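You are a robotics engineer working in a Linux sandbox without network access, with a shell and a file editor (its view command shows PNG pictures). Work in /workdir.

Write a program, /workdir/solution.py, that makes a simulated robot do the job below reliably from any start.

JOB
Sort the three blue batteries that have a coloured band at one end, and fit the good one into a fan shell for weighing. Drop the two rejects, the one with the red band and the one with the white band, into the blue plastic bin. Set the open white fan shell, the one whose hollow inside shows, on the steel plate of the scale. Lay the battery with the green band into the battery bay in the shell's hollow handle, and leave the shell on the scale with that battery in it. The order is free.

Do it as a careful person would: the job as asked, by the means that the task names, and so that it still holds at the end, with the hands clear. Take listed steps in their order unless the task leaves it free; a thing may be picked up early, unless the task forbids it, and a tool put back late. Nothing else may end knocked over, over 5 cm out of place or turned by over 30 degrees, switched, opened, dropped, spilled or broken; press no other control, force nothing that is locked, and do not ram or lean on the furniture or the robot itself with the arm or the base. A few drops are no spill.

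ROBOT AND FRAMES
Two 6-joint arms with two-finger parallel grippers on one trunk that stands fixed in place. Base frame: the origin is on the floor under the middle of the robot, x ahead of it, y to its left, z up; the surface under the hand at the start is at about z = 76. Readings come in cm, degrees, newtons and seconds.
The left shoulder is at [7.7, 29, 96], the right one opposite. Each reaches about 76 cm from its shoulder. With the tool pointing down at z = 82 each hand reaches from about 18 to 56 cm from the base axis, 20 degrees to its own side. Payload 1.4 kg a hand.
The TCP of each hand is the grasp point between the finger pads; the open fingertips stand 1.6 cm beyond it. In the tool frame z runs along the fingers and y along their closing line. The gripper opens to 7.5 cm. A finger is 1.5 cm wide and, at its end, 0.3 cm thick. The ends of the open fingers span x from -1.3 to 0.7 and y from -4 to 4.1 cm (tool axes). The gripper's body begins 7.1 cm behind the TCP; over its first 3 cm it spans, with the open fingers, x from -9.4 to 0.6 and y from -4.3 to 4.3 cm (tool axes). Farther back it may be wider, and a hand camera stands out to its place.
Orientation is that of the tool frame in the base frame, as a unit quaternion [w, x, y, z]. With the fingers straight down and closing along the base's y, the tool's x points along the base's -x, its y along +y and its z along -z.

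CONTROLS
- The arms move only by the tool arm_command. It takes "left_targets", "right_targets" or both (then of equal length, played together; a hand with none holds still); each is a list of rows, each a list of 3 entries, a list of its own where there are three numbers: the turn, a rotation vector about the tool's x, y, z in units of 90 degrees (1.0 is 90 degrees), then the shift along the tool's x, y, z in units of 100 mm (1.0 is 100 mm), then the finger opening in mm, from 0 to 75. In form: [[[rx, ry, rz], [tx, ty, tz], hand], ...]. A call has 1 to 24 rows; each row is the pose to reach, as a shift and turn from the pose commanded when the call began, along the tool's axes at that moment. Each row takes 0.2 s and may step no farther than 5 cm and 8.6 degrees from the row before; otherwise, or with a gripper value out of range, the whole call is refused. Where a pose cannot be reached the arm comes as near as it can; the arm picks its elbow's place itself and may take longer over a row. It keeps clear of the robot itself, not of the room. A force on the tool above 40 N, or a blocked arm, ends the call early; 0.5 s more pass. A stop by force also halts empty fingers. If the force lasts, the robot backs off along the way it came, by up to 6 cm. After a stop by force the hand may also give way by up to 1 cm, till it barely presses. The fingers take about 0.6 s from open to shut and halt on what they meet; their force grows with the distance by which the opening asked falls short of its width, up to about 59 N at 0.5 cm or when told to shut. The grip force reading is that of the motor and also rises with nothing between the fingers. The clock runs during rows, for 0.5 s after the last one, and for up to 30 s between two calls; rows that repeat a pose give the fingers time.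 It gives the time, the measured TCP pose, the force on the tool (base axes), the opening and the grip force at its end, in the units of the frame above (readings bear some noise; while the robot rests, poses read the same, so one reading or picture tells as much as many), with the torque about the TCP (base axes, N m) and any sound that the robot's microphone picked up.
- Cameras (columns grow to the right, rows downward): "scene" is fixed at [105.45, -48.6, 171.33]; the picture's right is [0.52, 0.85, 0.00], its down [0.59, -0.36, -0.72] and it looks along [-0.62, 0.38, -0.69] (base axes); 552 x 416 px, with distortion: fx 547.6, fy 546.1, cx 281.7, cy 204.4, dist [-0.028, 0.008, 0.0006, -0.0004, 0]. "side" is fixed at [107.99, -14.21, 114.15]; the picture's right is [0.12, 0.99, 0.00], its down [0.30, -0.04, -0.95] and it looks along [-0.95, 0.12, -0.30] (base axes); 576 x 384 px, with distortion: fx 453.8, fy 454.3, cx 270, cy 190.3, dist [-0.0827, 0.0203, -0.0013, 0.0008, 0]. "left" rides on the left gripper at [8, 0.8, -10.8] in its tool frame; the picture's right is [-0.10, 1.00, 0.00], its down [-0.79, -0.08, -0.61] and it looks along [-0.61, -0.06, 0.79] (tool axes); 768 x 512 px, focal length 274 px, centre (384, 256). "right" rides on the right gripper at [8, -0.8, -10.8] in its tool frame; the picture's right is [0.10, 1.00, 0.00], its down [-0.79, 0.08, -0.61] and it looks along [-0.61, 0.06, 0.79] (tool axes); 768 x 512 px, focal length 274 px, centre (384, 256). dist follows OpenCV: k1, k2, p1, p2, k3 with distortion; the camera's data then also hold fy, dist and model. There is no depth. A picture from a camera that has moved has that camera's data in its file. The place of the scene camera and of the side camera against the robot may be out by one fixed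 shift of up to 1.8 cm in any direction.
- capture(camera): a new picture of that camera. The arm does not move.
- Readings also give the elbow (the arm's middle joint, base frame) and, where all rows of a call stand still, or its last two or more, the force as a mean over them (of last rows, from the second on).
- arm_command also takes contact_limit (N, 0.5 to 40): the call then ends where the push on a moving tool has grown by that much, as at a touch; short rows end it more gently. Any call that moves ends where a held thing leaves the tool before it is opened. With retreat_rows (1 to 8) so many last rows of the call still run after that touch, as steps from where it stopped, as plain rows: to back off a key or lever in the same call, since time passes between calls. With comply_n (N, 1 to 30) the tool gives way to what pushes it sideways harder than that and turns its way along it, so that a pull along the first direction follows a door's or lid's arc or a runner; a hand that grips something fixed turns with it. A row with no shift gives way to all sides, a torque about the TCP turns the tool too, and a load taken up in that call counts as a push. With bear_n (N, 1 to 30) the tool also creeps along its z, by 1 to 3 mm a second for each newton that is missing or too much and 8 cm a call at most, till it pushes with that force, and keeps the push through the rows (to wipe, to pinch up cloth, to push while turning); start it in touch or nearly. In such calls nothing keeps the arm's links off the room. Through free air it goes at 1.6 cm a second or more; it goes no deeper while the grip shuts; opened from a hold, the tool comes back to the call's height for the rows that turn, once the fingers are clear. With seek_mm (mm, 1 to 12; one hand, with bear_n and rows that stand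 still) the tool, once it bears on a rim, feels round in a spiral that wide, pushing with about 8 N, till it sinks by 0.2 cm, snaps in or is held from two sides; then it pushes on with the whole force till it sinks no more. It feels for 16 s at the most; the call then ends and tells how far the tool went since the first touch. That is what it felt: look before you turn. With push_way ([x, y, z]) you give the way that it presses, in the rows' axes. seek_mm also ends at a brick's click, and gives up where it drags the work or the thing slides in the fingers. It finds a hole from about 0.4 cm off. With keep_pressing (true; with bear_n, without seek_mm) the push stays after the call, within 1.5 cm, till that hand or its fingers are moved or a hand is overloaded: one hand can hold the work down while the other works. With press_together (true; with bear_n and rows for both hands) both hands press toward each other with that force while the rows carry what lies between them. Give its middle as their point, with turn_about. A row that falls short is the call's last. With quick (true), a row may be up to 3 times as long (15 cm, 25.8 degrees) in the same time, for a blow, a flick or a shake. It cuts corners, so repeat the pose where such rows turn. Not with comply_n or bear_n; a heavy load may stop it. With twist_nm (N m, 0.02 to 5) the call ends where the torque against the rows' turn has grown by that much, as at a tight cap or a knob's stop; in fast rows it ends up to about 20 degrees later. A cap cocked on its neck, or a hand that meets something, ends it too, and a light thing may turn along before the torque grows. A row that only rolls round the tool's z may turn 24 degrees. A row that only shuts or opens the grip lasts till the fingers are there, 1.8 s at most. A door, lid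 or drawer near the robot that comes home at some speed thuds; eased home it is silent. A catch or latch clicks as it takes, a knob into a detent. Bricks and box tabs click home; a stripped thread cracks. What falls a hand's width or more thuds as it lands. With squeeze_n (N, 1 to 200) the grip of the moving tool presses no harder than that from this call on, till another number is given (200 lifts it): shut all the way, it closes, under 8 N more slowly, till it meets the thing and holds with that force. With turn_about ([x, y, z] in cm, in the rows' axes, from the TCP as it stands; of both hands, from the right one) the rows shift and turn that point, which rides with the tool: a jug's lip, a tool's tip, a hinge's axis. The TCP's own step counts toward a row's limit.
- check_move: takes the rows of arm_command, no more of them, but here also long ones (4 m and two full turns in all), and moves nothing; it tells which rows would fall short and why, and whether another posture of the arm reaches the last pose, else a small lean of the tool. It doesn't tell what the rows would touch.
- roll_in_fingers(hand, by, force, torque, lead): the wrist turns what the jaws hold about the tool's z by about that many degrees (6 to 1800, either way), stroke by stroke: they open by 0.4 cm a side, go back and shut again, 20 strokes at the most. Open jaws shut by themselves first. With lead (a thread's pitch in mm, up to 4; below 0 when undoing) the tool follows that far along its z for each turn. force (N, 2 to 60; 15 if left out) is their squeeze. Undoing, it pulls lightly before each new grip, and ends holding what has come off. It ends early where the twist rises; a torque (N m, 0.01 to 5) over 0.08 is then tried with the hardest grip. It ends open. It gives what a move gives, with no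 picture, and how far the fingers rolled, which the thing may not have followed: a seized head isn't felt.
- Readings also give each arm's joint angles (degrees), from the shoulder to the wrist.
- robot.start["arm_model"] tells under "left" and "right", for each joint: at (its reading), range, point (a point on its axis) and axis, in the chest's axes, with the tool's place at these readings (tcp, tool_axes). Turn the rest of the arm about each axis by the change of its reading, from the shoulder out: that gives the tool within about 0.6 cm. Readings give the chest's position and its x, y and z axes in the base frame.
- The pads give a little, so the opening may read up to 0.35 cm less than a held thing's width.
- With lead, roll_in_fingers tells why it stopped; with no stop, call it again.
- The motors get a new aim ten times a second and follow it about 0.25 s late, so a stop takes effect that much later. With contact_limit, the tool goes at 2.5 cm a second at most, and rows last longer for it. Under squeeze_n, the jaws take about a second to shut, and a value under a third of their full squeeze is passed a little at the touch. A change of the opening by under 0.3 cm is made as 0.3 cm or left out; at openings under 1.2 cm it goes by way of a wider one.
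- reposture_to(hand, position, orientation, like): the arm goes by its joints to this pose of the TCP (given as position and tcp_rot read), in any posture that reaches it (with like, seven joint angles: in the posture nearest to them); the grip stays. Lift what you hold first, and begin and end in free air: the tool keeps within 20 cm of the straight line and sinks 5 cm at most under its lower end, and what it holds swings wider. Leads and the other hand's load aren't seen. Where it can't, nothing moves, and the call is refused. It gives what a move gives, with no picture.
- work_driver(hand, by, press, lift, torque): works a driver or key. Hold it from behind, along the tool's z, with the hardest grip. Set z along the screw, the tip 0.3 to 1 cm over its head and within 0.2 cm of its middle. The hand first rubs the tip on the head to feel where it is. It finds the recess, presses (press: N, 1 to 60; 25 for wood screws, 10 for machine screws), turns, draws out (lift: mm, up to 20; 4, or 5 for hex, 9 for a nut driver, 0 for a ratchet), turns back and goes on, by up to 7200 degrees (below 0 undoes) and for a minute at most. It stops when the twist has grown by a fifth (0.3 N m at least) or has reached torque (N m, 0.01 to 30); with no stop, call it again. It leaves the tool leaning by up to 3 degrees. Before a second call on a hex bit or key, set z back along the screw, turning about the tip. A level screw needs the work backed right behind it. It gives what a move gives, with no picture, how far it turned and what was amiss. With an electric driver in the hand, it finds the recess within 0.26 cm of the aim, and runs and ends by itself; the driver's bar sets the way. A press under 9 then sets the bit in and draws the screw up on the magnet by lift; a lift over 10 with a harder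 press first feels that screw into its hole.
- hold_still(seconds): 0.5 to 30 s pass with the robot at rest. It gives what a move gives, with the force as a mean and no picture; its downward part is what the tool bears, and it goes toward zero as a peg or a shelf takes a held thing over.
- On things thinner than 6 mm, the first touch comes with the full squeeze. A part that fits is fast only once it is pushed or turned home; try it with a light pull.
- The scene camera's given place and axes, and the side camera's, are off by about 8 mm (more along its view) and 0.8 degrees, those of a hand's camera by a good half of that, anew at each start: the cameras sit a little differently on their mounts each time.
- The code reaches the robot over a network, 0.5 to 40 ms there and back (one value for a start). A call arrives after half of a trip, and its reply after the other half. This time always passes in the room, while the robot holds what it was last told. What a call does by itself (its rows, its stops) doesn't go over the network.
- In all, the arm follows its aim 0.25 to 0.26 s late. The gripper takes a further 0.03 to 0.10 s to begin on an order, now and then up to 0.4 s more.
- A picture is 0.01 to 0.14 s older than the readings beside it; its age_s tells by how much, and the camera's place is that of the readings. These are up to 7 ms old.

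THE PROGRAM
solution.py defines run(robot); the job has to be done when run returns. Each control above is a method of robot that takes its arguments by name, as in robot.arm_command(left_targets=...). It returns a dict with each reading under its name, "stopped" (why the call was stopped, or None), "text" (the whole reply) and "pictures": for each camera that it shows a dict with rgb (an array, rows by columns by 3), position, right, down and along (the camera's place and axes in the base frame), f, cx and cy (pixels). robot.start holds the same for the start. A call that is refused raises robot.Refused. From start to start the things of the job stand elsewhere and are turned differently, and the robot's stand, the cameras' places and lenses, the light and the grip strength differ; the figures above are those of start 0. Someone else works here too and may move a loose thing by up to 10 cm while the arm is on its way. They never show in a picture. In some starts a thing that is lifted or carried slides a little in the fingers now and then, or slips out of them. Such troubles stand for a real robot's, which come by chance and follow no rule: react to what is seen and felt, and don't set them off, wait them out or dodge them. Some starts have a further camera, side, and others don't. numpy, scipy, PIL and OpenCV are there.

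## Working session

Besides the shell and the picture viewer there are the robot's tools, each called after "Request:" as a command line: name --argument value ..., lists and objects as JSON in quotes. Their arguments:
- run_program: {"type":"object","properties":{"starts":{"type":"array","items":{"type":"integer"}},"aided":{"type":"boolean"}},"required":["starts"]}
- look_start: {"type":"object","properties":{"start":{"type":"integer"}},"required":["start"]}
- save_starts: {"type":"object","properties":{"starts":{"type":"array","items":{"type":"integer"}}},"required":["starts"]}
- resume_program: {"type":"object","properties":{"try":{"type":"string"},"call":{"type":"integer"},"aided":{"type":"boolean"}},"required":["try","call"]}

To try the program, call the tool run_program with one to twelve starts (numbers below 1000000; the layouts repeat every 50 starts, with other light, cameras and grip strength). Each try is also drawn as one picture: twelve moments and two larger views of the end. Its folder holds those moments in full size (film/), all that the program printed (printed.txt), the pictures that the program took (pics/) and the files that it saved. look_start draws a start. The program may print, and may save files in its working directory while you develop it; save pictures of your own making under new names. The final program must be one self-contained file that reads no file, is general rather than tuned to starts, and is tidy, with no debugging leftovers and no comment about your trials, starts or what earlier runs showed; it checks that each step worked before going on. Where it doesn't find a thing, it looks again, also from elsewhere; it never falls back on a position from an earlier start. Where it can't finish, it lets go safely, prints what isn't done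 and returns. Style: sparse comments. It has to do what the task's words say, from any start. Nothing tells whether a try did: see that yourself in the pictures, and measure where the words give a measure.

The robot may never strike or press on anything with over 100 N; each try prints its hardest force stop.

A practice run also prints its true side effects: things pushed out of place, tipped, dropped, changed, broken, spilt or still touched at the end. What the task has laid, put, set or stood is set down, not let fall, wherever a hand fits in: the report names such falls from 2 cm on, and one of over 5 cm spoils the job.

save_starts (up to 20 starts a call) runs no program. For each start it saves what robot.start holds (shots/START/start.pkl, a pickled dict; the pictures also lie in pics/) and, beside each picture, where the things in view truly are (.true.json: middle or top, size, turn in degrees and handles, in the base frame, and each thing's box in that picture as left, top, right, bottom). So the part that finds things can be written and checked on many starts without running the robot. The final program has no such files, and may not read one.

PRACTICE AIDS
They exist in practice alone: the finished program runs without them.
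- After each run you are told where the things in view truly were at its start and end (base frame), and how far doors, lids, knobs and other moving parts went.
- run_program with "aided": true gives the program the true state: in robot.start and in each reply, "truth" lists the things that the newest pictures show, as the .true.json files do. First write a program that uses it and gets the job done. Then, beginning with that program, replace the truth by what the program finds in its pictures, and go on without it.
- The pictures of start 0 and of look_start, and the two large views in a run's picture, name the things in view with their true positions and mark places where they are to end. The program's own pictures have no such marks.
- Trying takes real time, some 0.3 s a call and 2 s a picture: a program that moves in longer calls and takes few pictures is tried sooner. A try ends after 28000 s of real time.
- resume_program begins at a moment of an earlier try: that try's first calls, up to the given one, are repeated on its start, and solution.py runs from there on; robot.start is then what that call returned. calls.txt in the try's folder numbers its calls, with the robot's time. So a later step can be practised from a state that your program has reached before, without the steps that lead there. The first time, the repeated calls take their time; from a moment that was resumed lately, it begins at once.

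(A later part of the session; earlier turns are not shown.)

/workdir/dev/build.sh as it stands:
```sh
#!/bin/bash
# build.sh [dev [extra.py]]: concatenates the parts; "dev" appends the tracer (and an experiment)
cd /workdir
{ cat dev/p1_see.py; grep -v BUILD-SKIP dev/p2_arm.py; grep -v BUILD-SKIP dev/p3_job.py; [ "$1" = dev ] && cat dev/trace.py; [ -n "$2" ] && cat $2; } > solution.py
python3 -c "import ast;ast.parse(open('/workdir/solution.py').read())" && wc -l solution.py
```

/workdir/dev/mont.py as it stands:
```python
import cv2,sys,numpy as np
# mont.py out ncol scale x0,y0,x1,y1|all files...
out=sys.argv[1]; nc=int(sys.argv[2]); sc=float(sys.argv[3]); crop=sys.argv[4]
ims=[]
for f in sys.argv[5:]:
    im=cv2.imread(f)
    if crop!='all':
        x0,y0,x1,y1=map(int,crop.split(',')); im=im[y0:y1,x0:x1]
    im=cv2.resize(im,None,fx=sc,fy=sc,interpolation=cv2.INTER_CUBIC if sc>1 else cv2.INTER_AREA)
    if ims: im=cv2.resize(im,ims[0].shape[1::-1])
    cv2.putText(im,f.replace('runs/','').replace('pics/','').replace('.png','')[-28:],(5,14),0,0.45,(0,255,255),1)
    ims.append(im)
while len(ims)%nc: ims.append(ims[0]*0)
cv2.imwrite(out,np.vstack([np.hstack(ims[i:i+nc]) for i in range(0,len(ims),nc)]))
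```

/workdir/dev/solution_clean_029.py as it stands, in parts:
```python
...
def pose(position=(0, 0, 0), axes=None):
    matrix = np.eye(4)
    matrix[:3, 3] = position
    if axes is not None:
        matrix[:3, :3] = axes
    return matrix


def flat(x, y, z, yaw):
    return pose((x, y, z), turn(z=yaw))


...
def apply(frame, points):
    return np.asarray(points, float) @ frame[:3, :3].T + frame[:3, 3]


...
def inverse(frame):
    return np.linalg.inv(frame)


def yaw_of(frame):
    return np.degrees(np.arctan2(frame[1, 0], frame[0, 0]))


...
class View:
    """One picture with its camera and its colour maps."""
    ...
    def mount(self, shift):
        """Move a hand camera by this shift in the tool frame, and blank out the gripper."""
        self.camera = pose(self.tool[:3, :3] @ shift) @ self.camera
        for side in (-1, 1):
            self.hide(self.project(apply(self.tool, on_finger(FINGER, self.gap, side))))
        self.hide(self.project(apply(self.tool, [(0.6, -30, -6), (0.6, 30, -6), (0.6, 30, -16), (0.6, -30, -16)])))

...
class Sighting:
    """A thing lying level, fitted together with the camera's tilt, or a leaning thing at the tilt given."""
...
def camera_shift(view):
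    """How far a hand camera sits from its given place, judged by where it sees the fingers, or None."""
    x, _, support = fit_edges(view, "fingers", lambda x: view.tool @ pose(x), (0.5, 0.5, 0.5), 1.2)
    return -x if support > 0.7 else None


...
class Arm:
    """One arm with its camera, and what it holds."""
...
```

Request:
run_program --starts '[201,202,203,206,207,208,212,219]' --aided false

```text
start 201: the program ran to its end; ended at 261 s after 186 calls; force stops 1, the hardest at 40 N; side effects: none; picture: runs/034_start201/film.png
truly, at the start (base frame, cm): red-ringed battery middle [47.6, 7.6, 76.9], turned -47.0 degrees; parts bin middle [46.1, 23.0, 79.3], turned 169.0 degrees; white-ringed battery middle [35.1, 9.6, 76.9], turned -168.0 degrees; fan shell middle [58.5, -18.3, 77.3], turned 82.0 degrees; bench scale pan top [42.8, -27.0, 77.8], turned -90.0 degrees; green-ringed battery middle [39.5, -2.5, 76.9], turned -8.0 degrees; battery bay top [57.9, -19.0, 76.2], turned 82.0 degrees; bench scale tare button middle [32.4, -32.5, 77.9], slid to -0.0 (shut 0.0, open 0.2); bench scale middle [41.0, -27.0, 76.9], turned -90.0 degrees; battery lead middle [22.9, 5.8, 75.6]; battery lead middle [50.9, -2.8, 76.2]; fan wheel middle [59.0, -11.4, 77.2], turned to 0.0 degrees (shut 0.0, open 360.0); battery lead middle [56.5, -1.0, 76.3]
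truly, at the end (base frame, cm): red-ringed battery middle [45.5, 21.6, 77.3], turned 34.0 degrees; parts bin middle [46.1, 23.0, 79.3], turned 169.0 degrees; white-ringed battery middle [45.9, 24.8, 78.3], turned -96.0 degrees; fan shell middle [43.2, -27.1, 79.1], turned 100.0 degrees; bench scale pan top [42.8, -27.0, 77.8], turned -90.0 degrees; green-ringed battery middle [42.8, -28.2, 78.9], turned -76.0 degrees; battery bay top [42.8, -27.9, 78.0], turned 100.0 degrees; bench scale tare button middle [32.4, -32.5, 77.9], slid to -0.0 (shut 0.0, open 0.2); battery lead middle [47.1, -39.2, 79.7]; bench scale middle [41.0, -27.0, 76.9], turned -90.0 degrees; coiled-lead battery middle [41.1, -54.0, 77.3], turned 0.0 degrees; coiled-lead battery middle [39.6, -56.1, 77.3], turned 180.0 degrees; coiled-lead battery middle [38.7, -58.1, 77.3], turned 0.0 degrees; fan wheel middle [41.5, -20.3, 79.0], turned to 0.1 degrees (shut 0.0, open 360.0); small carton middle [38.5, -60.5, 79.8], turned -88.0 degrees; battery lead middle [52.9, 29.9, 80.1]
truly, parts that move: bench scale tare button slides from 0 (shut) to 2 (open) mm: -0 at the start, -0 to -0 on the way, -0 at the end; fan wheel turns from 0 (shut) to 360 (open) degrees: 0 at the start, 0 to 0.1 on the way, 0.1 at the end
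setback: the left arm stopped: stopped in row 1 (left hand): the force on the tool passed its limit at 40 N (the readings are from after the stop); the commanded pose is now the measured one
setback: the fingers did not get round the white-banded battery
setback: the fingers did not get round the white-banded battery

start 202: the program ran to its end; ended at 178 s after 115 calls; force stops 0; side effects: none; picture: runs/034_start202/film.png
truly, at the start (base frame, cm): red-ringed battery middle [44.8, -0.1, 76.9], turned -54.0 degrees; parts bin middle [43.7, 27.7, 79.3], turned -68.0 degrees; white-ringed battery middle [35.6, -2.3, 76.9], turned 146.0 degrees; fan shell middle [57.8, -6.9, 77.4], turned 73.0 degrees; bench scale pan top [42.8, -27.0, 77.8], turned -90.0 degrees; green-ringed battery middle [34.5, -12.1, 76.9], turned 120.0 degrees; battery bay top [57.0, -7.4, 76.3], turned 73.0 degrees; battery lead middle [24.2, 3.7, 75.8]; white-ringed battery plug middle [24.6, 0.7, 76.5], turned -12.0 degrees; battery lead middle [27.9, -2.7, 76.2]; bench scale tare button middle [32.4, -32.5, 77.9], slid to -0.0 (shut 0.0, open 0.2); bench scale middle [41.0, -27.0, 76.9], turned -90.0 degrees; battery lead middle [50.7, -10.3, 76.4]; fan wheel middle [59.2, -0.1, 77.2], turned to 0.0 degrees (shut 0.0, open 360.0)
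truly, at the end (base frame, cm): red-ringed battery middle [42.7, 26.8, 77.3], turned -35.0 degrees; parts bin middle [43.7, 27.7, 79.3], turned -68.0 degrees; white-ringed battery middle [45.2, 28.2, 77.3], turned 137.0 degrees; fan shell middle [43.1, -27.0, 79.1], turned 90.0 degrees; bench scale pan top [42.8, -27.0, 77.8], turned -90.0 degrees; green-ringed battery middle [42.8, -27.9, 78.9], turned -90.0 degrees; battery bay top [42.6, -27.7, 78.0], turned 90.0 degrees; battery lead middle [34.6, 29.9, 80.9]; bench scale tare button middle [32.4, -32.5, 77.9], slid to -0.0 (shut 0.0, open 0.2); battery lead middle [44.8, -39.0, 79.3]; coiled-lead battery middle [41.1, -54.0, 77.3], turned 0.0 degrees; bench scale middle [41.0, -27.0, 76.9], turned -90.0 degrees; coiled-lead battery middle [39.6, -56.1, 77.3], turned 180.0 degrees; coiled-lead battery middle [38.7, -58.1, 77.3], turned 0.0 degrees; small carton middle [38.5, -60.5, 79.8], turned -88.0 degrees; coiled-lead battery middle [40.8, -60.2, 77.3], turned 180.0 degrees
truly, parts that move: bench scale tare button slides from 0 (shut) to 2 (open) mm: -0 at the start, -0 to -0 on the way, -0 at the end; fan wheel turns from 0 (shut) to 360 (open) degrees: 0 at the start, 0 to 0.6 on the way, 0.6 at the end

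start 203: the program ran to its end; ended at 167 s after 120 calls; force stops 0; side effects: none; picture: runs/034_start203/film.png
truly, at the start (base frame, cm): red-ringed battery middle [43.9, 13.2, 76.9], turned 29.0 degrees; parts bin middle [47.8, 25.3, 79.4], turned 104.0 degrees; white-ringed battery middle [34.5, 13.4, 76.9], turned -109.0 degrees; fan shell middle [59.3, -1.4, 77.3], turned -92.0 degrees; bench scale pan top [42.8, -22.0, 77.8], turned -90.0 degrees; green-ringed battery middle [49.5, 6.4, 76.9], turned 171.0 degrees; battery bay top [59.8, -0.8, 76.2], turned -92.0 degrees; battery lead middle [31.6, 0.9, 76.2]; battery lead middle [38.1, 6.9, 76.2]; battery lead middle [47.6, 18.5, 78.6]; bench scale tare button middle [32.4, -27.5, 77.9], slid to -0.0 (shut 0.0, open 0.2); bench scale middle [41.0, -22.0, 76.9], turned -90.0 degrees; fan wheel middle [59.6, -8.4, 77.2], turned to -0.0 degrees (shut 0.0, open 360.0)
truly, at the end (base frame, cm): red-ringed battery middle [46.9, 24.0, 77.6], turned 24.0 degrees; parts bin middle [47.7, 25.6, 79.4], turned 103.0 degrees; white-ringed battery middle [44.8, 26.7, 78.3], turned -36.0 degrees; fan shell middle [42.8, -22.1, 79.1], turned -81.0 degrees; bench scale pan top [42.8, -22.0, 77.8], turned -90.0 degrees; green-ringed battery middle [43.1, -21.6, 78.9], turned 99.0 degrees; battery bay top [43.3, -21.3, 78.0], turned -81.0 degrees; bench scale tare button middle [32.4, -27.5, 77.9], slid to -0.0 (shut 0.0, open 0.2); coiled-lead battery middle [41.1, -49.0, 77.3], turned 0.0 degrees; coiled-lead battery middle [39.7, -51.0, 77.3], turned 180.0 degrees; coiled-lead battery middle [38.8, -53.1, 77.3], turned 0.0 degrees; fan wheel middle [44.4, -28.9, 79.0], turned to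 -0.0 degrees (shut 0.0, open 360.0); small carton middle [38.5, -55.5, 79.8], turned -88.0 degrees; coiled-lead battery middle [40.8, -55.2, 77.3], turned 180.0 degrees; coiled-lead battery middle [40.0, -57.2, 77.3], turned 0.0 degrees; coiled-lead battery middle [38.5, -59.2, 77.3], turned 180.0 degrees
truly, parts that move: bench scale tare button slides from 0 (shut) to 2 (open) mm: -0 at the start, -0 to -0 on the way, -0 at the end; fan wheel turns from 0 (shut) to 360 (open) degrees: -0 at the start, -0 to -0 on the way, -0 at the end

start 206: the program ran to its end; ended at 238 s after 115 calls; force stops 0; side effects: none; picture: runs/034_start206/film.png
truly, at the start (base frame, cm): red-ringed battery middle [37.2, 4.4, 76.9], turned -15.0 degrees; parts bin middle [46.0, 29.5, 79.3], turned -141.0 degrees; white-ringed battery middle [28.8, -6.4, 76.9], turned -146.0 degrees; fan shell middle [50.3, 3.3, 77.3], turned 120.0 degrees; bench scale pan top [37.8, -22.0, 77.8], turned -90.0 degrees; green-ringed battery middle [38.3, -5.6, 76.9], turned 117.0 degrees; battery bay top [50.2, 2.5, 76.2], turned 120.0 degrees; white-ringed battery plug middle [21.8, -15.3, 76.2], turned 55.0 degrees; battery lead middle [32.3, 4.0, 76.9]; battery lead middle [33.6, -4.8, 76.5]; battery lead middle [18.9, -14.6, 75.9]; bench scale middle [36.0, -22.0, 76.9], turned -90.0 degrees; bench scale tare button middle [27.4, -27.5, 77.9], slid to -0.0 (shut 0.0, open 0.2); fan wheel middle [46.4, 9.1, 77.2], turned to -0.0 degrees (shut 0.0, open 360.0)
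truly, at the end (base frame, cm): red-ringed battery middle [45.9, 30.4, 77.3], turned -52.0 degrees; parts bin middle [45.9, 29.4, 79.3], turned -141.0 degrees; white-ringed battery middle [44.5, 28.9, 79.8], turned 156.0 degrees; fan shell middle [37.9, -22.1, 79.1], turned 101.0 degrees; bench scale pan top [37.8, -22.0, 77.8], turned -90.0 degrees; green-ringed battery middle [37.8, -23.1, 78.9], turned -79.0 degrees; battery bay top [37.5, -22.9, 78.0], turned 101.0 degrees; battery lead middle [36.9, 32.0, 85.0]; battery lead middle [41.4, -33.9, 79.8]; bench scale tare button middle [27.4, -27.5, 77.9], slid to -0.0 (shut 0.0, open 0.2); coiled-lead battery middle [36.1, -49.0, 77.3], turned 0.0 degrees; coiled-lead battery middle [34.6, -51.1, 77.3], turned 180.0 degrees; coiled-lead battery middle [33.7, -53.1, 77.3], turned 0.0 degrees; small carton middle [33.5, -55.5, 79.8], turned -88.0 degrees; red-ringed battery plug middle [28.3, 25.0, 77.9], turned 126.0 degrees; battery lead middle [39.2, 24.6, 80.6]
truly, parts that move: bench scale tare button slides from 0 (shut) to 2 (open) mm: -0 at the start, -0 to -0 on the way, -0 at the end; fan wheel turns from 0 (shut) to 360 (open) degrees: -0 at the start, -0.1 to -0 on the way, -0.1 at the end

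start 207: the program ran to its end; ended at 157 s after 119 calls; force stops 0; side effects: none; picture: runs/034_start207/film.png
truly, at the start (base frame, cm): red-ringed battery middle [31.8, 4.9, 76.9], turned -83.0 degrees; parts bin middle [38.4, 22.7, 79.3], turned -12.0 degrees; white-ringed battery middle [22.2, 3.8, 76.9], turned -140.0 degrees; fan shell middle [50.1, -3.4, 77.3], turned 173.0 degrees; bench scale pan top [37.8, -27.0, 77.8], turned -90.0 degrees; green-ringed battery middle [45.4, -13.1, 76.9], turned -175.0 degrees; battery bay top [50.7, -4.0, 76.2], turned 173.0 degrees; battery lead middle [34.2, -15.4, 76.2]; battery lead middle [34.0, -7.3, 76.2]; bench scale middle [36.0, -27.0, 76.9], turned -90.0 degrees; fan wheel middle [43.2, -3.1, 77.2], turned to 0.0 degrees (shut 0.0, open 360.0); bench scale tare button middle [27.4, -32.5, 77.9], slid to -0.0 (shut 0.0, open 0.2); battery lead middle [14.0, -4.3, 71.5]
truly, at the end (base frame, cm): red-ringed battery middle [39.1, 22.2, 77.3], turned 50.0 degrees; parts bin middle [38.4, 22.7, 79.3], turned -12.0 degrees; white-ringed battery middle [37.0, 24.8, 77.3], turned 54.0 degrees; fan shell middle [38.4, -26.5, 79.3], turned 101.0 degrees; bench scale pan top [37.8, -27.0, 77.8], turned -90.0 degrees; green-ringed battery middle [38.2, -27.1, 79.1], turned -80.0 degrees; battery bay top [38.0, -27.3, 78.2], turned 101.0 degrees; battery lead middle [36.0, 30.5, 84.5]; battery lead middle [38.2, -38.0, 79.3]; bench scale tare button middle [27.4, -32.5, 77.9], slid to -0.0 (shut 0.0, open 0.2); battery lead middle [43.8, 28.3, 82.5]; bench scale middle [36.0, -27.0, 76.9], turned -90.0 degrees; coiled-lead battery middle [36.1, -54.0, 77.3], turned 0.0 degrees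; coiled-lead battery middle [34.6, -56.1, 77.3], turned 180.0 degrees; coiled-lead battery middle [33.7, -58.1, 77.3], turned 0.0 degrees; fan wheel middle [36.5, -19.8, 79.0], turned to -0.5 degrees (shut 0.0, open 360.0)
truly, parts that move: fan wheel turns from 0 (shut) to 360 (open) degrees: 0 at the start, -0.5 to 0 on the way, -0.5 at the end; bench scale tare button slides from 0 (shut) to 2 (open) mm: -0 at the start, -0 to -0 on the way, -0 at the end

start 208: the program ran to its end; ended at 253 s after 123 calls; force stops 0; side effects: none; picture: runs/034_start208/film.png
truly, at the start (base frame, cm): red-ringed battery middle [34.9, 12.4, 76.9], turned -131.0 degrees; parts bin middle [46.4, 30.6, 79.3], turned -149.0 degrees; white-ringed battery middle [21.7, 16.8, 76.9], turned -105.0 degrees; fan shell middle [50.2, 4.4, 77.3], turned 81.0 degrees; bench scale pan top [37.8, -22.0, 77.8], turned -90.0 degrees; green-ringed battery middle [39.8, -7.2, 76.9], turned -12.0 degrees; battery bay top [49.6, 3.8, 76.2], turned 81.0 degrees; battery lead middle [27.4, 2.5, 76.2]; white-ringed battery plug middle [22.3, 5.5, 76.2], turned 95.0 degrees; battery lead middle [19.6, 4.1, 76.1]; bench scale middle [36.0, -22.0, 76.9], turned -90.0 degrees; bench scale tare button middle [27.4, -27.5, 77.9], slid to -0.0 (shut 0.0, open 0.2); fan wheel middle [50.7, 11.3, 77.2], turned to -0.0 degrees (shut 0.0, open 360.0); battery lead middle [51.2, -8.4, 76.2]
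truly, at the end (base frame, cm): red-ringed battery middle [46.8, 28.6, 79.0], turned -82.0 degrees; parts bin middle [46.3, 30.4, 79.3], turned -150.0 degrees; white-ringed battery middle [44.4, 32.0, 77.3], turned 100.0 degrees; fan shell middle [38.2, -21.8, 79.1], turned 100.0 degrees; bench scale pan top [37.8, -22.0, 77.8], turned -90.0 degrees; green-ringed battery middle [38.0, -22.7, 78.9], turned -78.0 degrees; battery bay top [37.8, -22.6, 78.0], turned 100.0 degrees; battery lead middle [42.1, -33.8, 79.3]; coiled-lead battery middle [36.1, -49.0, 77.3], turned 0.0 degrees; bench scale tare button middle [27.4, -27.5, 77.9], slid to -0.0 (shut 0.0, open 0.2); battery lead middle [47.9, 40.6, 83.1]; coiled-lead battery middle [34.7, -51.0, 77.3], turned 180.0 degrees; coiled-lead battery middle [33.8, -53.1, 77.3], turned 0.0 degrees; small carton middle [33.5, -55.5, 79.8], turned -88.0 degrees; coiled-lead battery middle [35.8, -55.2, 77.3], turned 180.0 degrees; coiled-lead battery middle [35.0, -57.2, 77.3], turned 0.0 degrees
truly, parts that move: bench scale tare button slides from 0 (shut) to 2 (open) mm: -0 at the start, -0 to -0 on the way, -0 at the end; fan wheel turns from 0 (shut) to 360 (open) degrees: -0 at the start, -0 to -0 on the way, 0 at the end

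start 212: the program ran to its end; ended at 182 s after 111 calls; force stops 0; side effects: none; picture: runs/034_start212/film.png
truly, at the start (base frame, cm): red-ringed battery middle [26.9, 21.8, 76.9], turned -132.0 degrees; parts bin middle [45.3, 30.9, 79.3], turned 178.0 degrees; white-ringed battery middle [37.9, 0.8, 76.9], turned 98.0 degrees; fan shell middle [50.8, 8.5, 77.3], turned -39.0 degrees; bench scale pan top [37.8, -22.0, 77.8], turned -90.0 degrees; green-ringed battery middle [45.7, -6.2, 76.9], turned 174.0 degrees; battery bay top [50.6, 9.4, 76.2], turned -39.0 degrees; battery lead middle [34.9, 13.3, 76.2]; battery lead middle [34.3, -6.2, 76.2]; red-ringed battery plug middle [23.2, 13.5, 76.2], turned 71.0 degrees; battery lead middle [19.2, 12.1, 76.0]; bench scale middle [36.0, -22.0, 76.9], turned -90.0 degrees; bench scale tare button middle [27.4, -27.5, 77.9], slid to -0.0 (shut 0.0, open 0.2); fan wheel middle [56.5, 4.6, 77.2], turned to 0.0 degrees (shut 0.0, open 360.0)
truly, at the end (base frame, cm): red-ringed battery middle [46.2, 31.4, 77.3], turned 70.0 degrees; parts bin middle [45.2, 30.8, 79.3], turned 178.0 degrees; white-ringed battery middle [43.3, 30.9, 77.3], turned 88.0 degrees; fan shell middle [38.6, -22.2, 79.1], turned -80.0 degrees; bench scale pan top [37.8, -22.0, 77.8], turned -90.0 degrees; green-ringed battery middle [38.9, -21.0, 78.9], turned 103.0 degrees; battery bay top [39.0, -21.4, 78.0], turned -80.0 degrees; battery lead middle [41.7, 38.5, 83.4]; bench scale tare button middle [27.4, -27.5, 77.9], slid to -0.0 (shut 0.0, open 0.2); coiled-lead battery middle [36.1, -49.0, 77.3], turned 0.0 degrees; coiled-lead battery middle [34.6, -51.1, 77.3], turned 180.0 degrees; fan wheel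 middle [40.4, -28.9, 79.0], turned to 0.1 degrees (shut 0.0, open 360.0); coiled-lead battery middle [33.7, -53.1, 77.3], turned 0.0 degrees; battery lead middle [49.3, 39.1, 82.5]; small carton middle [33.5, -55.5, 79.8], turned -88.0 degrees; coiled-lead battery middle [35.8, -55.2, 77.3], turned 180.0 degrees
truly, parts that move: bench scale tare button slides from 0 (shut) to 2 (open) mm: -0 at the start, -0 to -0 on the way, -0 at the end; fan wheel turns from 0 (shut) to 360 (open) degrees: 0 at the start, 0 to 0.5 on the way, 0.1 at the end

start 219: the program ran to its end; ended at 165 s after 140 calls; force stops 0; side effects: none; picture: runs/034_start219/film.png
truly, at the start (base frame, cm): red-ringed battery middle [22.2, 16.8, 76.9], turned -2.0 degrees; parts bin middle [41.8, 33.2, 79.3], turned -108.0 degrees; white-ringed battery middle [26.7, 8.9, 76.9], turned 25.0 degrees; fan shell middle [47.9, 6.2, 77.3], turned -100.0 degrees; bench scale pan top [37.8, -17.0, 77.8], turned -90.0 degrees; green-ringed battery middle [38.3, -1.2, 76.9], turned -138.0 degrees; battery bay top [48.6, 6.8, 76.2], turned -100.0 degrees; battery lead middle [30.8, -9.8, 76.2]; battery lead middle [34.6, 17.0, 76.3]; battery lead middle [37.7, 15.5, 76.3]; bench scale middle [36.0, -17.0, 76.9], turned -90.0 degrees; bench scale tare button middle [27.4, -22.5, 77.9], slid to -0.0 (shut 0.0, open 0.2); fan wheel middle [47.3, -0.7, 77.2], turned to 0.0 degrees (shut 0.0, open 360.0)
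truly, at the end (base frame, cm): red-ringed battery middle [39.7, 34.6, 77.3], turned -26.0 degrees; parts bin middle [41.8, 33.2, 79.3], turned -108.0 degrees; white-ringed battery middle [41.0, 31.4, 77.3], turned -35.0 degrees; fan shell middle [38.3, -16.4, 79.1], turned -84.0 degrees; bench scale pan top [38.0, -16.6, 77.8], turned -94.0 degrees; green-ringed battery middle [39.0, -16.1, 78.9], turned 100.0 degrees; battery bay top [38.8, -15.7, 78.0], turned -84.0 degrees; coiled-lead battery middle [36.1, -44.0, 77.3], turned 0.0 degrees; coiled-lead battery middle [34.6, -46.1, 77.3], turned 180.0 degrees; coiled-lead battery middle [33.7, -48.1, 77.3], turned 0.0 degrees; small carton middle [33.5, -50.5, 79.8], turned -88.0 degrees; coiled-lead battery middle [35.8, -50.2, 77.3], turned 180.0 degrees; coiled-lead battery middle [34.9, -52.2, 77.3], turned 0.0 degrees; coiled-lead battery middle [33.4, -54.3, 77.3], turned 180.0 degrees; battery lead middle [46.3, 24.9, 83.4]; coiled-lead battery middle [36.1, -56.3, 77.3], turned 0.0 degrees
truly, parts that move: bench scale tare button slides from 0 (shut) to 2 (open) mm: -0 at the start, -0 to -0 on the way, -0 at the end; fan wheel turns from 0 (shut) to 360 (open) degrees: 0 at the start, 0 to 0.2 on the way, 0.1 at the end
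the lead is caught under the scale
```

```bash
cd /workdir; ls runs/034_start201/pics/*.png | xargs -n1 basename | tr '\n' ' '; echo; sed -n 28,100p runs/034_start201/calls.txt | awk '{printf "%s %s %s| ", $1,$2,substr($4,1,3)} END {print ""}'; for s in 206 207 208; do ls runs/034_start$s/pics/*.png | xargs -n1 basename | tail -6| tr '\n' ' '; echo; done
```

```text
000_left.png 000_right.png 000_scene.png 000_side.png 005_left.png 008_left.png 011_left.png 014_left.png 018_left.png 022_left.png 025_left.png 041_left.png 045_left.png 048_left.png 051_left.png 054_left.png 058_left.png 061_left.png 070_left.png 073_left.png 076_left.png 079_left.png 083_left.png 086_left.png 094_left.png 097_left.png 100_left.png 103_left.png 106_left.png 110_left.png 120_scene.png 121_side.png 122_left.png 123_right.png 125_right.png 128_right.png 131_right.png 135_right.png 138_right.png 149_right.png 151_right.png 153_right.png 157_right.png 160_right.png 164_right.png 166_right.png 170_right.png 173_right.png 177_right.png 181_left.png 184_left.png 187_left.png 190_left.png 194_left.png 197_left.png 209_left.png 212_scene.png 213_side.png 214_left.png 215_right.png 
28 44.2 arm| 29 45.1 arm| 30 46.4 arm| 31 48.5 arm| 32 50.0 arm| 33 51.4 arm| 34 51.4 cap| 35 62.2 arm| 36 64.9 arm| 37 64.9 cap| 38 68.7 arm| 39 68.7 cap| 40 69.9 arm| 41 70.8 arm| 42 70.8 cap| 43 71.8 arm| 44 72.7 arm| 45 72.7 cap| 46 73.7 arm| 47 74.6 arm| 48 74.6 cap| 49 75.6 arm| 50 76.5 arm| 51 76.5 cap| 52 77.3 arm| 53 78.8 hol| 54 80.2 arm| 55 81.9 arm| 56 83.2 arm| 57 87.8 arm| 58 87.8 cap| 59 94.8 arm| 60 94.8 cap| 61 96.0 arm| 62 96.9 arm| 63 96.9 cap| 64 97.9 arm| 65 98.8 arm| 66 98.8 cap| 67 99.8 arm| 68 100.7 arm| 69 100.7 cap| 70 101.7 arm| 71 102.6 arm| 72 102.6 cap| 73 104.2 hol| 74 105.5 arm| 75 107.2 arm|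 76 108.5 arm| 77 115.0 arm| 78 115.0 cap| 79 122.9 arm| 80 122.9 cap| 81 124.0 arm| 82 125.0 arm| 83 125.0 cap| 84 126.0 arm| 85 126.9 arm| 86 126.9 cap| 87 127.9 arm| 88 128.8 arm| 89 128.8 cap| 90 129.8 arm| 91 130.7 arm| 92 130.7 cap| 93 132.3 hol| 94 133.6 arm| 95 135.3 arm| 96 136.6 arm| 97 142.0 arm| 98 147.3 arm| 99 148.0 arm| 100 148.0 cap| 
121_right.png 126_right.png 128_scene.png 129_side.png 130_left.png 131_right.png 
131_right.png 135_right.png 138_scene.png 139_side.png 140_left.png 141_right.png 
130_right.png 134_right.png 136_scene.png 137_side.png 138_left.png 139_right.png 
```

View /workdir/runs/034_start201/film.png

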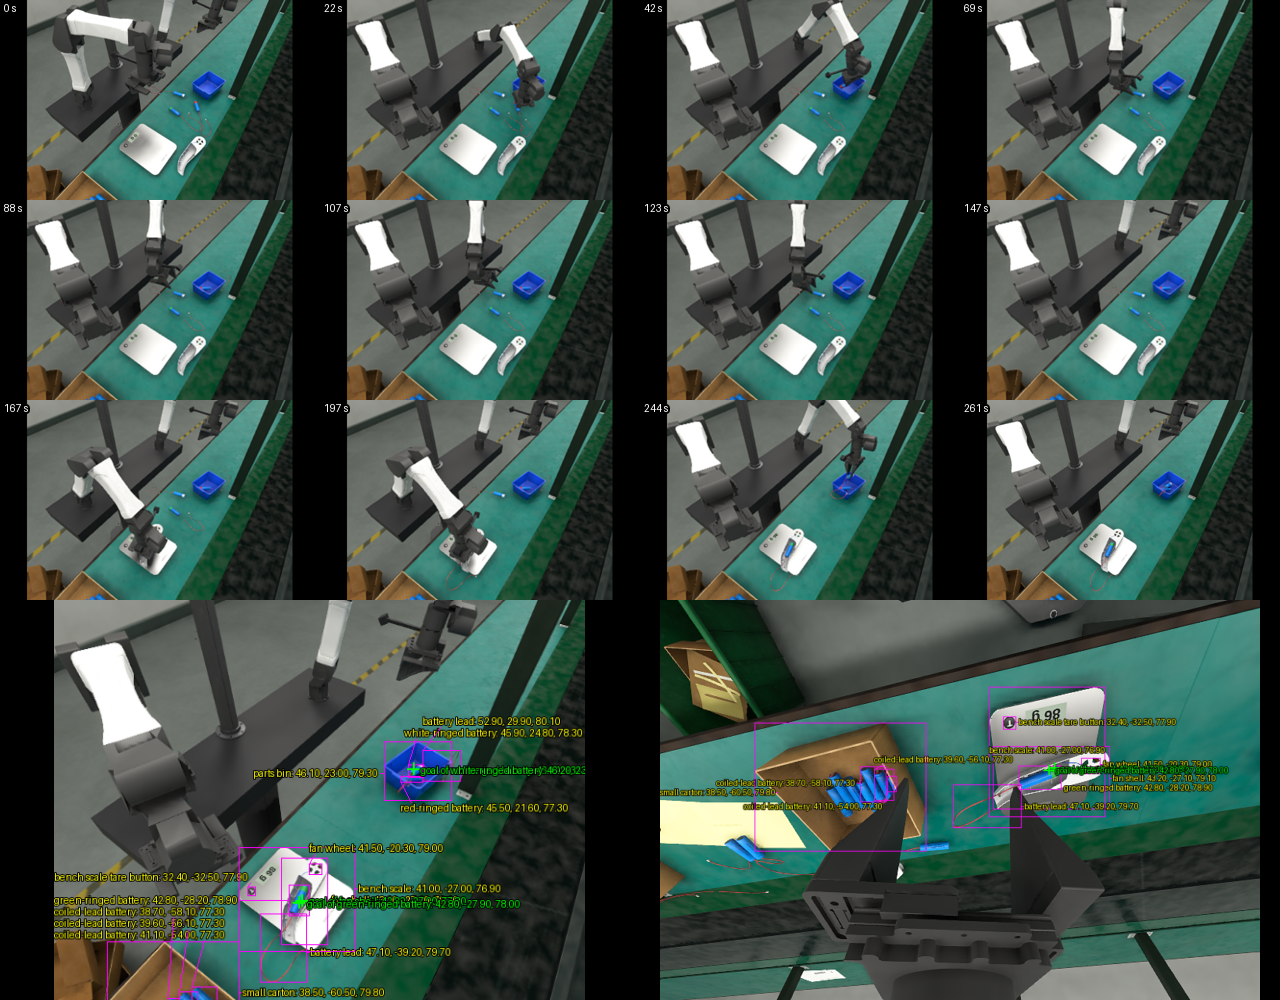

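```bash
cd /workdir; P=runs/034_start201/pics; python3 dev/mont.py /tmp/m201.png 3 0.62 all $P/048_left.png $P/054_left.png $P/061_left.png $P/079_left.png $P/086_left.png $P/110_left.png; python3 dev/mont.py /tmp/m206.png 3 0.62 all runs/034_start206/pics/130_left.png runs/034_start207/pics/135_right.png runs/034_start208/pics/138_left.png runs/034_start206/pics/128_scene.png runs/034_start207/pics/138_scene.png runs/034_start208/pics/136_scene.png; dev/build.sh dev
```

```text
1423 solution.py
```

View /tmp/m201.png

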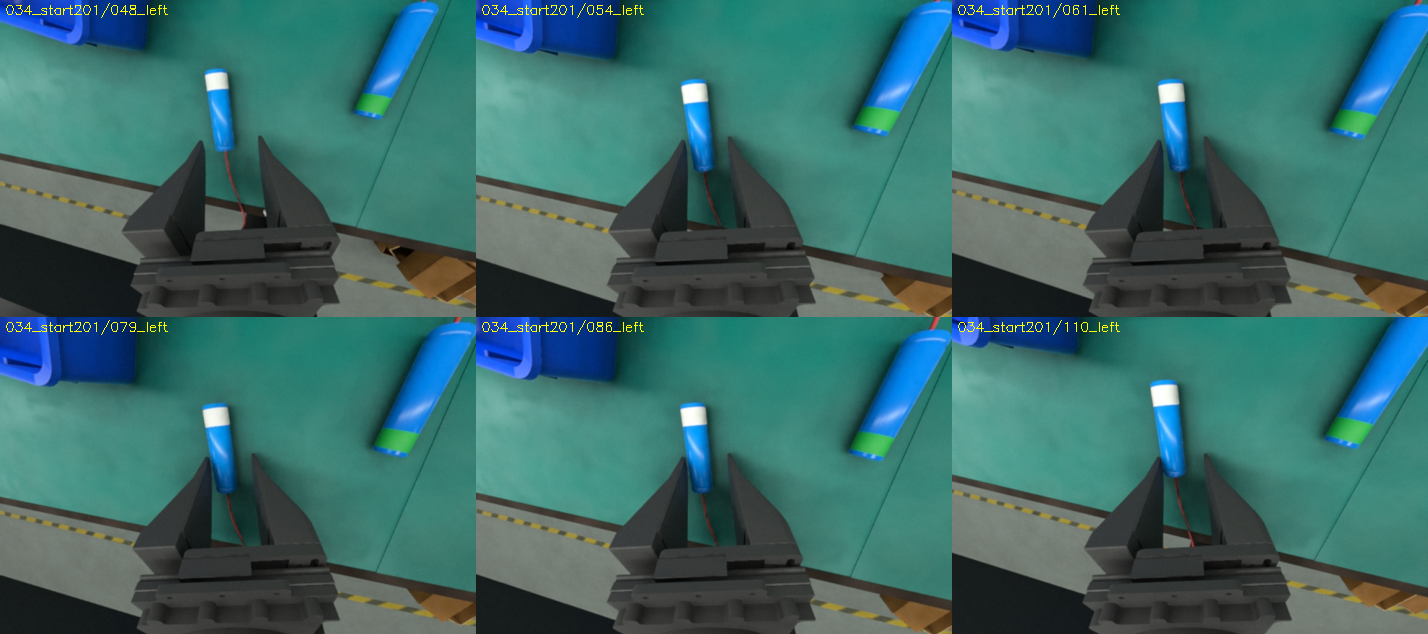

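View /tmp/m206.png

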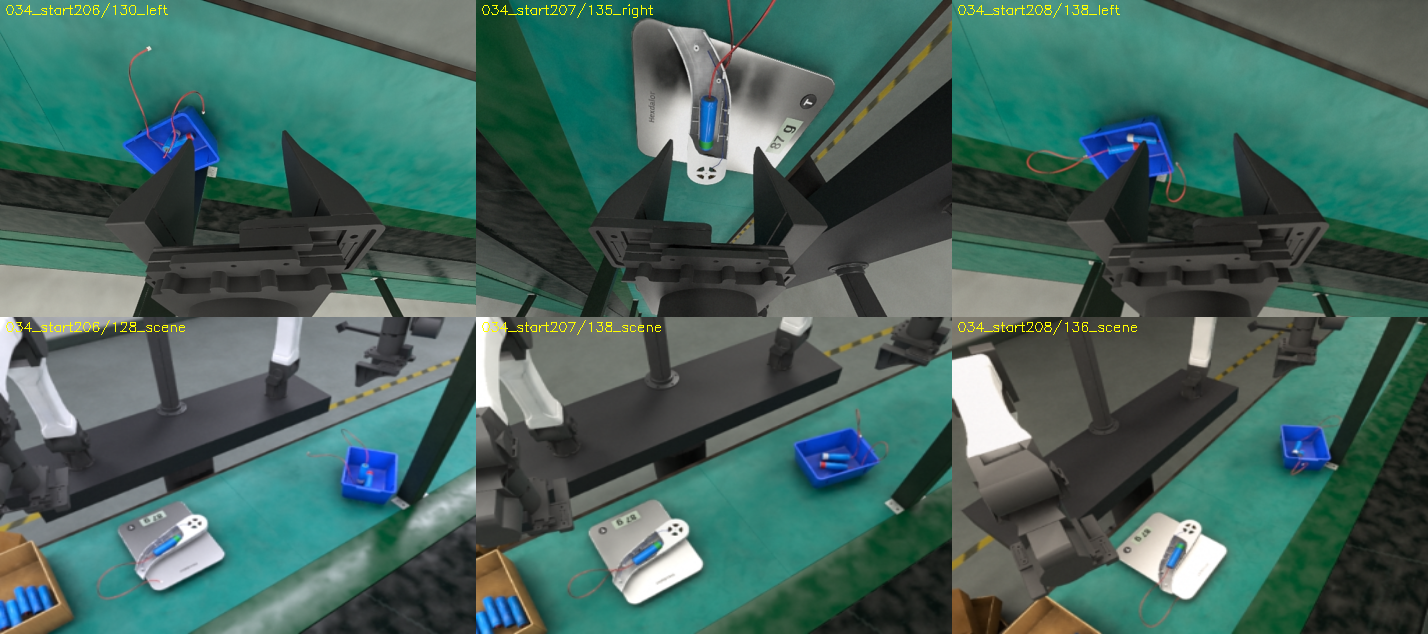

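Request:
run_program --starts '[201]' --aided true

```text
start 201: the program ran to its end; ended at 165 s after 119 calls; force stops 0; side effects: none; picture: runs/035_start201/film.png
truly, at the start (base frame, cm): red-ringed battery middle [47.6, 7.6, 76.9], turned -47.0 degrees; parts bin middle [46.1, 23.0, 79.3], turned 169.0 degrees; white-ringed battery middle [35.1, 9.6, 76.9], turned -168.0 degrees; fan shell middle [58.5, -18.3, 77.3], turned 82.0 degrees; bench scale pan top [42.8, -27.0, 77.8], turned -90.0 degrees; green-ringed battery middle [39.5, -2.5, 76.9], turned -8.0 degrees; battery bay top [57.9, -19.0, 76.2], turned 82.0 degrees; bench scale tare button middle [32.4, -32.5, 77.9], slid to -0.0 (shut 0.0, open 0.2); bench scale middle [41.0, -27.0, 76.9], turned -90.0 degrees; battery lead middle [22.9, 5.8, 75.6]; battery lead middle [50.9, -2.8, 76.2]; fan wheel middle [59.0, -11.4, 77.2], turned to 0.0 degrees (shut 0.0, open 360.0); battery lead middle [56.5, -1.0, 76.3]
truly, at the end (base frame, cm): red-ringed battery middle [45.1, 23.0, 77.3], turned 40.0 degrees; parts bin middle [46.1, 23.0, 79.3], turned 169.0 degrees; white-ringed battery middle [43.4, 23.3, 78.7], turned -66.0 degrees; fan shell middle [42.9, -27.0, 79.1], turned 99.0 degrees; bench scale pan top [42.8, -27.0, 77.8], turned -90.0 degrees; green-ringed battery middle [42.6, -27.8, 78.9], turned -77.0 degrees; battery bay top [42.5, -27.8, 78.0], turned 99.0 degrees; bench scale tare button middle [32.4, -32.5, 77.9], slid to -0.0 (shut 0.0, open 0.2); battery lead middle [46.5, -39.0, 79.0]; bench scale middle [41.0, -27.0, 76.9], turned -90.0 degrees; coiled-lead battery middle [41.1, -54.0, 77.3], turned 0.0 degrees; coiled-lead battery middle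 [39.6, -56.1, 77.3], turned 180.0 degrees; coiled-lead battery middle [38.7, -58.1, 77.3], turned 0.0 degrees; fan wheel middle [41.3, -20.2, 79.0], turned to 0.1 degrees (shut 0.0, open 360.0); small carton middle [38.5, -60.5, 79.8], turned -88.0 degrees; battery lead middle [53.2, 30.5, 80.7]
truly, parts that move: bench scale tare button slides from 0 (shut) to 2 (open) mm: -0 at the start, -0 to -0 on the way, -0 at the end; fan wheel turns from 0 (shut) to 360 (open) degrees: 0 at the start, -0.1 to 0.1 on the way, 0.1 at the end
```

```bash
cd /workdir; cat > dev/t_201.py <<'E'
import json,numpy as np,importlib.util,cv2,sys
sp=importlib.util.spec_from_file_location('s','/workdir/dev/solution_clean_029.py'); S=importlib.util.module_from_spec(sp); sp.loader.exec_module(S)
P='/workdir/runs/034_start201/pics/'
def load(n):
    d=json.load(open(P+n+'.json')); d['rgb']=cv2.imread(P+n+'.png')[...,::-1].copy(); return d
print({k:v for k,v in load('048_left').items() if k!='rgb'})
import pickle
st=pickle.load(open('/workdir/shots/1/start.pkl','rb'))
class R: start=st
a=S.Arm(R,'left'); v=S.View(st['pictures']['left']); M=S.inverse(a.tool)@v.camera
for n in ['045','048','051','054','058','061','070','073','076','079','083','086','094','097','100','103','106','110','181','184','187','190']:
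    d=load(n+'_left'); v=S.View(d); T=v.camera@S.inverse(M)
    v=S.View(d,T,7.5 if n in('045','070','094','181') else 3.5)
    if n in('045','070','094','181'): sh=S.camera_shift(v)
    v.mount(sh)
    s=S.Sighting(v,'battery',S.flat(35.1,9.6,76.9,-168))
    print(n,np.round(T[:3,3],2),'lean %.0f side %.0f yaw %.0f'%(np.degrees(np.arcsin(-T[2,0])),np.degrees(np.arcsin(T[2,1])),S.yaw_of(T)),'| bat',np.round(s.pose[:3,3],2),'tilt',np.round(s.tilt,1),'su %.2f'%s.support,'tool-in',np.round(S.apply(S.inverse(s.pose),T[:3,3]),2),np.round(sh,2))
E
python3 dev/t_201.py
cat > solution.py <<'E'
def run(robot):
    s = robot.start
    for k in ("left_position", "left_force", "left_wrist_torque", "left_joint angles", "left_elbow", "left_finger_gap"):
        print(k, s[k])
E
```

```text
{'position': [34.29, 4.63, 93.88], 'right': [0.1018, -0.9906, -0.0916], 'down': [-0.9503, -0.1241, 0.2855], 'along': [-0.2942, 0.0579, -0.954], 'f': 273.5, 'cx': 384.0, 'cy': 256.0, 'age_s': 0.025}
045 [30.22  5.33 86.54] lean -20 side -2 yaw 12 | bat [35.1  9.6 76.9] tilt [0. 0.] su 0.00 tool-in [5.66 3.16 9.64] [-0.45  0.74  0.59]
048 [30.67  5.33 80.91] lean -21 side -3 yaw 10 | bat [35.1  9.6 76.9] tilt [0. 0.] su 0.00 tool-in [5.22 3.26 4.01] [-0.45  0.74  0.59]
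051 [31.69  6.36 78.67] lean -22 side -3 yaw 10 | bat [35.1  9.6 76.9] tilt [0. 0.] su 0.00 tool-in [4.01 2.46 1.77] [-0.45  0.74  0.59]
054 [31.64  6.51 78.61] lean -24 side -3 yaw 10 | bat [35.1  9.6 76.9] tilt [0. 0.] su 0.00 tool-in [4.03 2.3  1.71] [-0.45  0.74  0.59]
058 [31.66  6.52 78.57] lean -23 side -3 yaw 10 | bat [35.1  9.6 76.9] tilt [0. 0.] su 0.00 tool-in [4.01 2.3  1.67] [-0.45  0.74  0.59]
061 [31.64  6.51 78.56] lean -23 side -3 yaw 10 | bat [35.1  9.6 76.9] tilt [0. 0.] su 0.00 tool-in [4.03 2.3  1.66] [-0.45  0.74  0.59]
070 [28.72  6.21 85.88] lean -20 side -4 yaw 10 | bat [35.1  9.6 76.9] tilt [0. 0.] su 0.00 tool-in [6.94 1.99 8.98] [-0.44  0.74  0.58]
073 [31.59  5.25 81.88] lean -21 side -1 yaw 10 | bat [35.1  9.6 76.9] tilt [0. 0.] su 0.00 tool-in [4.34 3.53 4.98] [-0.44  0.74  0.58]
076 [32.2   6.3  78.68] lean -22 side -3 yaw 9 | bat [35.1  9.6 76.9] tilt [0. 0.] su 0.00 tool-in [3.52 2.63 1.78] [-0.44  0.74  0.58]
079 [32.26  6.5  78.58] lean -22 side -3 yaw 8 | bat [35.1  9.6 76.9] tilt [0. 0.] su 0.00 tool-in [3.42 2.44 1.68] [-0.44  0.74  0.58]
083 [32.35  6.57 78.51] lean -22 side -3 yaw 9 | bat [35.1  9.6 76.9] tilt [0. 0.] su 0.00 tool-in [3.32 2.4  1.61] [-0.44  0.74  0.58]
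086 [32.22  6.53 78.48] lean -24 side -3 yaw 10 | bat [35.1  9.6 76.9] tilt [0. 0.] su 0.00 tool-in [3.46 2.4  1.58] [-0.44  0.74  0.58]
094 [28.79  6.53 85.8 ] lean -20 side -4 yaw 10 | bat [35.1  9.6 76.9] tilt [0. 0.] su 0.00 tool-in [6.81 1.69 8.9 ] [-0.48  0.73  0.65]
097 [30.23  5.4  81.69] lean -16 side -2 yaw 10 | bat [35.1  9.6 76.9] tilt [0. 0.] su 0.00 tool-in [5.64 3.1  4.79] [-0.48  0.73  0.65]
100 [31.07  5.68 78.62] lean -17 side -3 yaw 9 | bat [35.1  9.6 76.9] tilt [0. 0.] su 0.00 tool-in [4.75 3.   1.72] [-0.48  0.73  0.65]
103 [30.94  5.82 78.4 ] lean -18 side -2 yaw 12 | bat [35.1  9.6 76.9] tilt [0. 0.] su 0.00 tool-in [4.86 2.83 1.5 ] [-0.48  0.73  0.65]
106 [30.97  5.89 78.4 ] lean -19 side -3 yaw 11 | bat [35.1  9.6 76.9] tilt [0. 0.] su 0.00 tool-in [4.81 2.77 1.5 ] [-0.48  0.73  0.65]
110 [31.03  5.89 78.36] lean -18 side -3 yaw 12 | bat [35.1  9.6 76.9] tilt [0. 0.] su 0.00 tool-in [4.75 2.78 1.46] [-0.48  0.73  0.65]
181 [32.49  9.26 86.63] lean 15 side 2 yaw -173 | bat [35.1  9.6 76.9] tilt [0. 0.] su 0.00 tool-in [ 2.63 -0.21  9.73] [-0.43  0.74  0.62]
184 [32.39  6.93 81.5 ] lean 21 side -1 yaw -170 | bat [35.1  9.6 76.9] tilt [0. 0.] su 0.00 tool-in [3.2  2.05 4.6 ] [-0.43  0.74  0.62]
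187 [32.91  6.78 79.35] lean 19 side -0 yaw -170 | bat [35.1  9.6 76.9] tilt [0. 0.] su 0.00 tool-in [2.73 2.3  2.45] [-0.43  0.74  0.62]
190 [32.55  7.3  78.67] lean 18 side 0 yaw -169 | bat [35.1  9.6 76.9] tilt [0. 0.] su 0.00 tool-in [2.97 1.72 1.77] [-0.43  0.74  0.62]
```

Request:
resume_program --try "034_start201" --call 50

```text
start 201: the program ran to its end; ended at 77 s after 0 calls; force stops 0; side effects: none; picture: runs/036_start201/film.png
truly, at the start (base frame, cm): red-ringed battery middle [47.6, 7.6, 76.9], turned -47.0 degrees; parts bin middle [46.1, 23.0, 79.3], turned 169.0 degrees; white-ringed battery middle [35.1, 9.6, 76.9], turned -168.0 degrees; fan shell middle [58.5, -18.3, 77.3], turned 82.0 degrees; bench scale pan top [42.8, -27.0, 77.8], turned -90.0 degrees; green-ringed battery middle [39.5, -2.5, 76.9], turned -8.0 degrees; battery bay top [57.9, -19.0, 76.2], turned 82.0 degrees; bench scale tare button middle [32.4, -32.5, 77.9], slid to -0.0 (shut 0.0, open 0.2); bench scale middle [41.0, -27.0, 76.9], turned -90.0 degrees; battery lead middle [22.9, 5.8, 75.6]; battery lead middle [50.9, -2.8, 76.2]; fan wheel middle [59.0, -11.4, 77.2], turned to 0.0 degrees (shut 0.0, open 360.0); battery lead middle [56.5, -1.0, 76.3]
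truly, at the end (base frame, cm): red-ringed battery middle [45.1, 22.2, 77.3], turned 40.0 degrees; parts bin middle [46.1, 23.0, 79.3], turned 169.0 degrees; white-ringed battery middle [35.1, 9.6, 76.9], turned -168.0 degrees; fan shell middle [58.5, -18.3, 77.3], turned 82.0 degrees; bench scale pan top [42.8, -27.0, 77.8], turned -90.0 degrees; green-ringed battery middle [39.5, -2.5, 76.9], turned -8.0 degrees; battery bay top [57.9, -19.0, 76.2], turned 82.0 degrees; battery lead middle [22.9, 5.8, 75.6]; battery lead middle [50.9, -2.8, 76.2]; bench scale tare button middle [32.4, -32.5, 77.9], slid to -0.0 (shut 0.0, open 0.2); bench scale middle [41.0, -27.0, 76.9], turned -90.0 degrees; battery lead middle [53.2, 30.1, 80.3]; coiled-lead battery middle [41.1, -54.0, 77.3], turned 0.0 degrees; coiled-lead battery middle [39.6, -56.1, 77.3], turned 180.0 degrees; coiled-lead battery middle [38.7, -58.1, 77.3], turned 0.0 degrees; small carton middle [38.5, -60.5, 79.8], turned -88.0 degrees
truly, parts that move: bench scale tare button slides from 0 (shut) to 2 (open) mm: -0 at the start, -0 to -0 on the way, -0 at the end; fan wheel turns from 0 (shut) to 360 (open) degrees: 0 at the start, 0 to 0 on the way, 0 at the end
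left_position [31.63, 6.63, 78.54]
left_force [-9.0, -2.3, 15.3]
left_wrist_torque [-0.07, 0.41, -0.19]
left_joint angles [59.5, 27.7, 0.0, 128.2, 19.2, 112.7, -110.4]
left_elbow [13.2, 17.71, 119.4]
left_finger_gap 3.46
```

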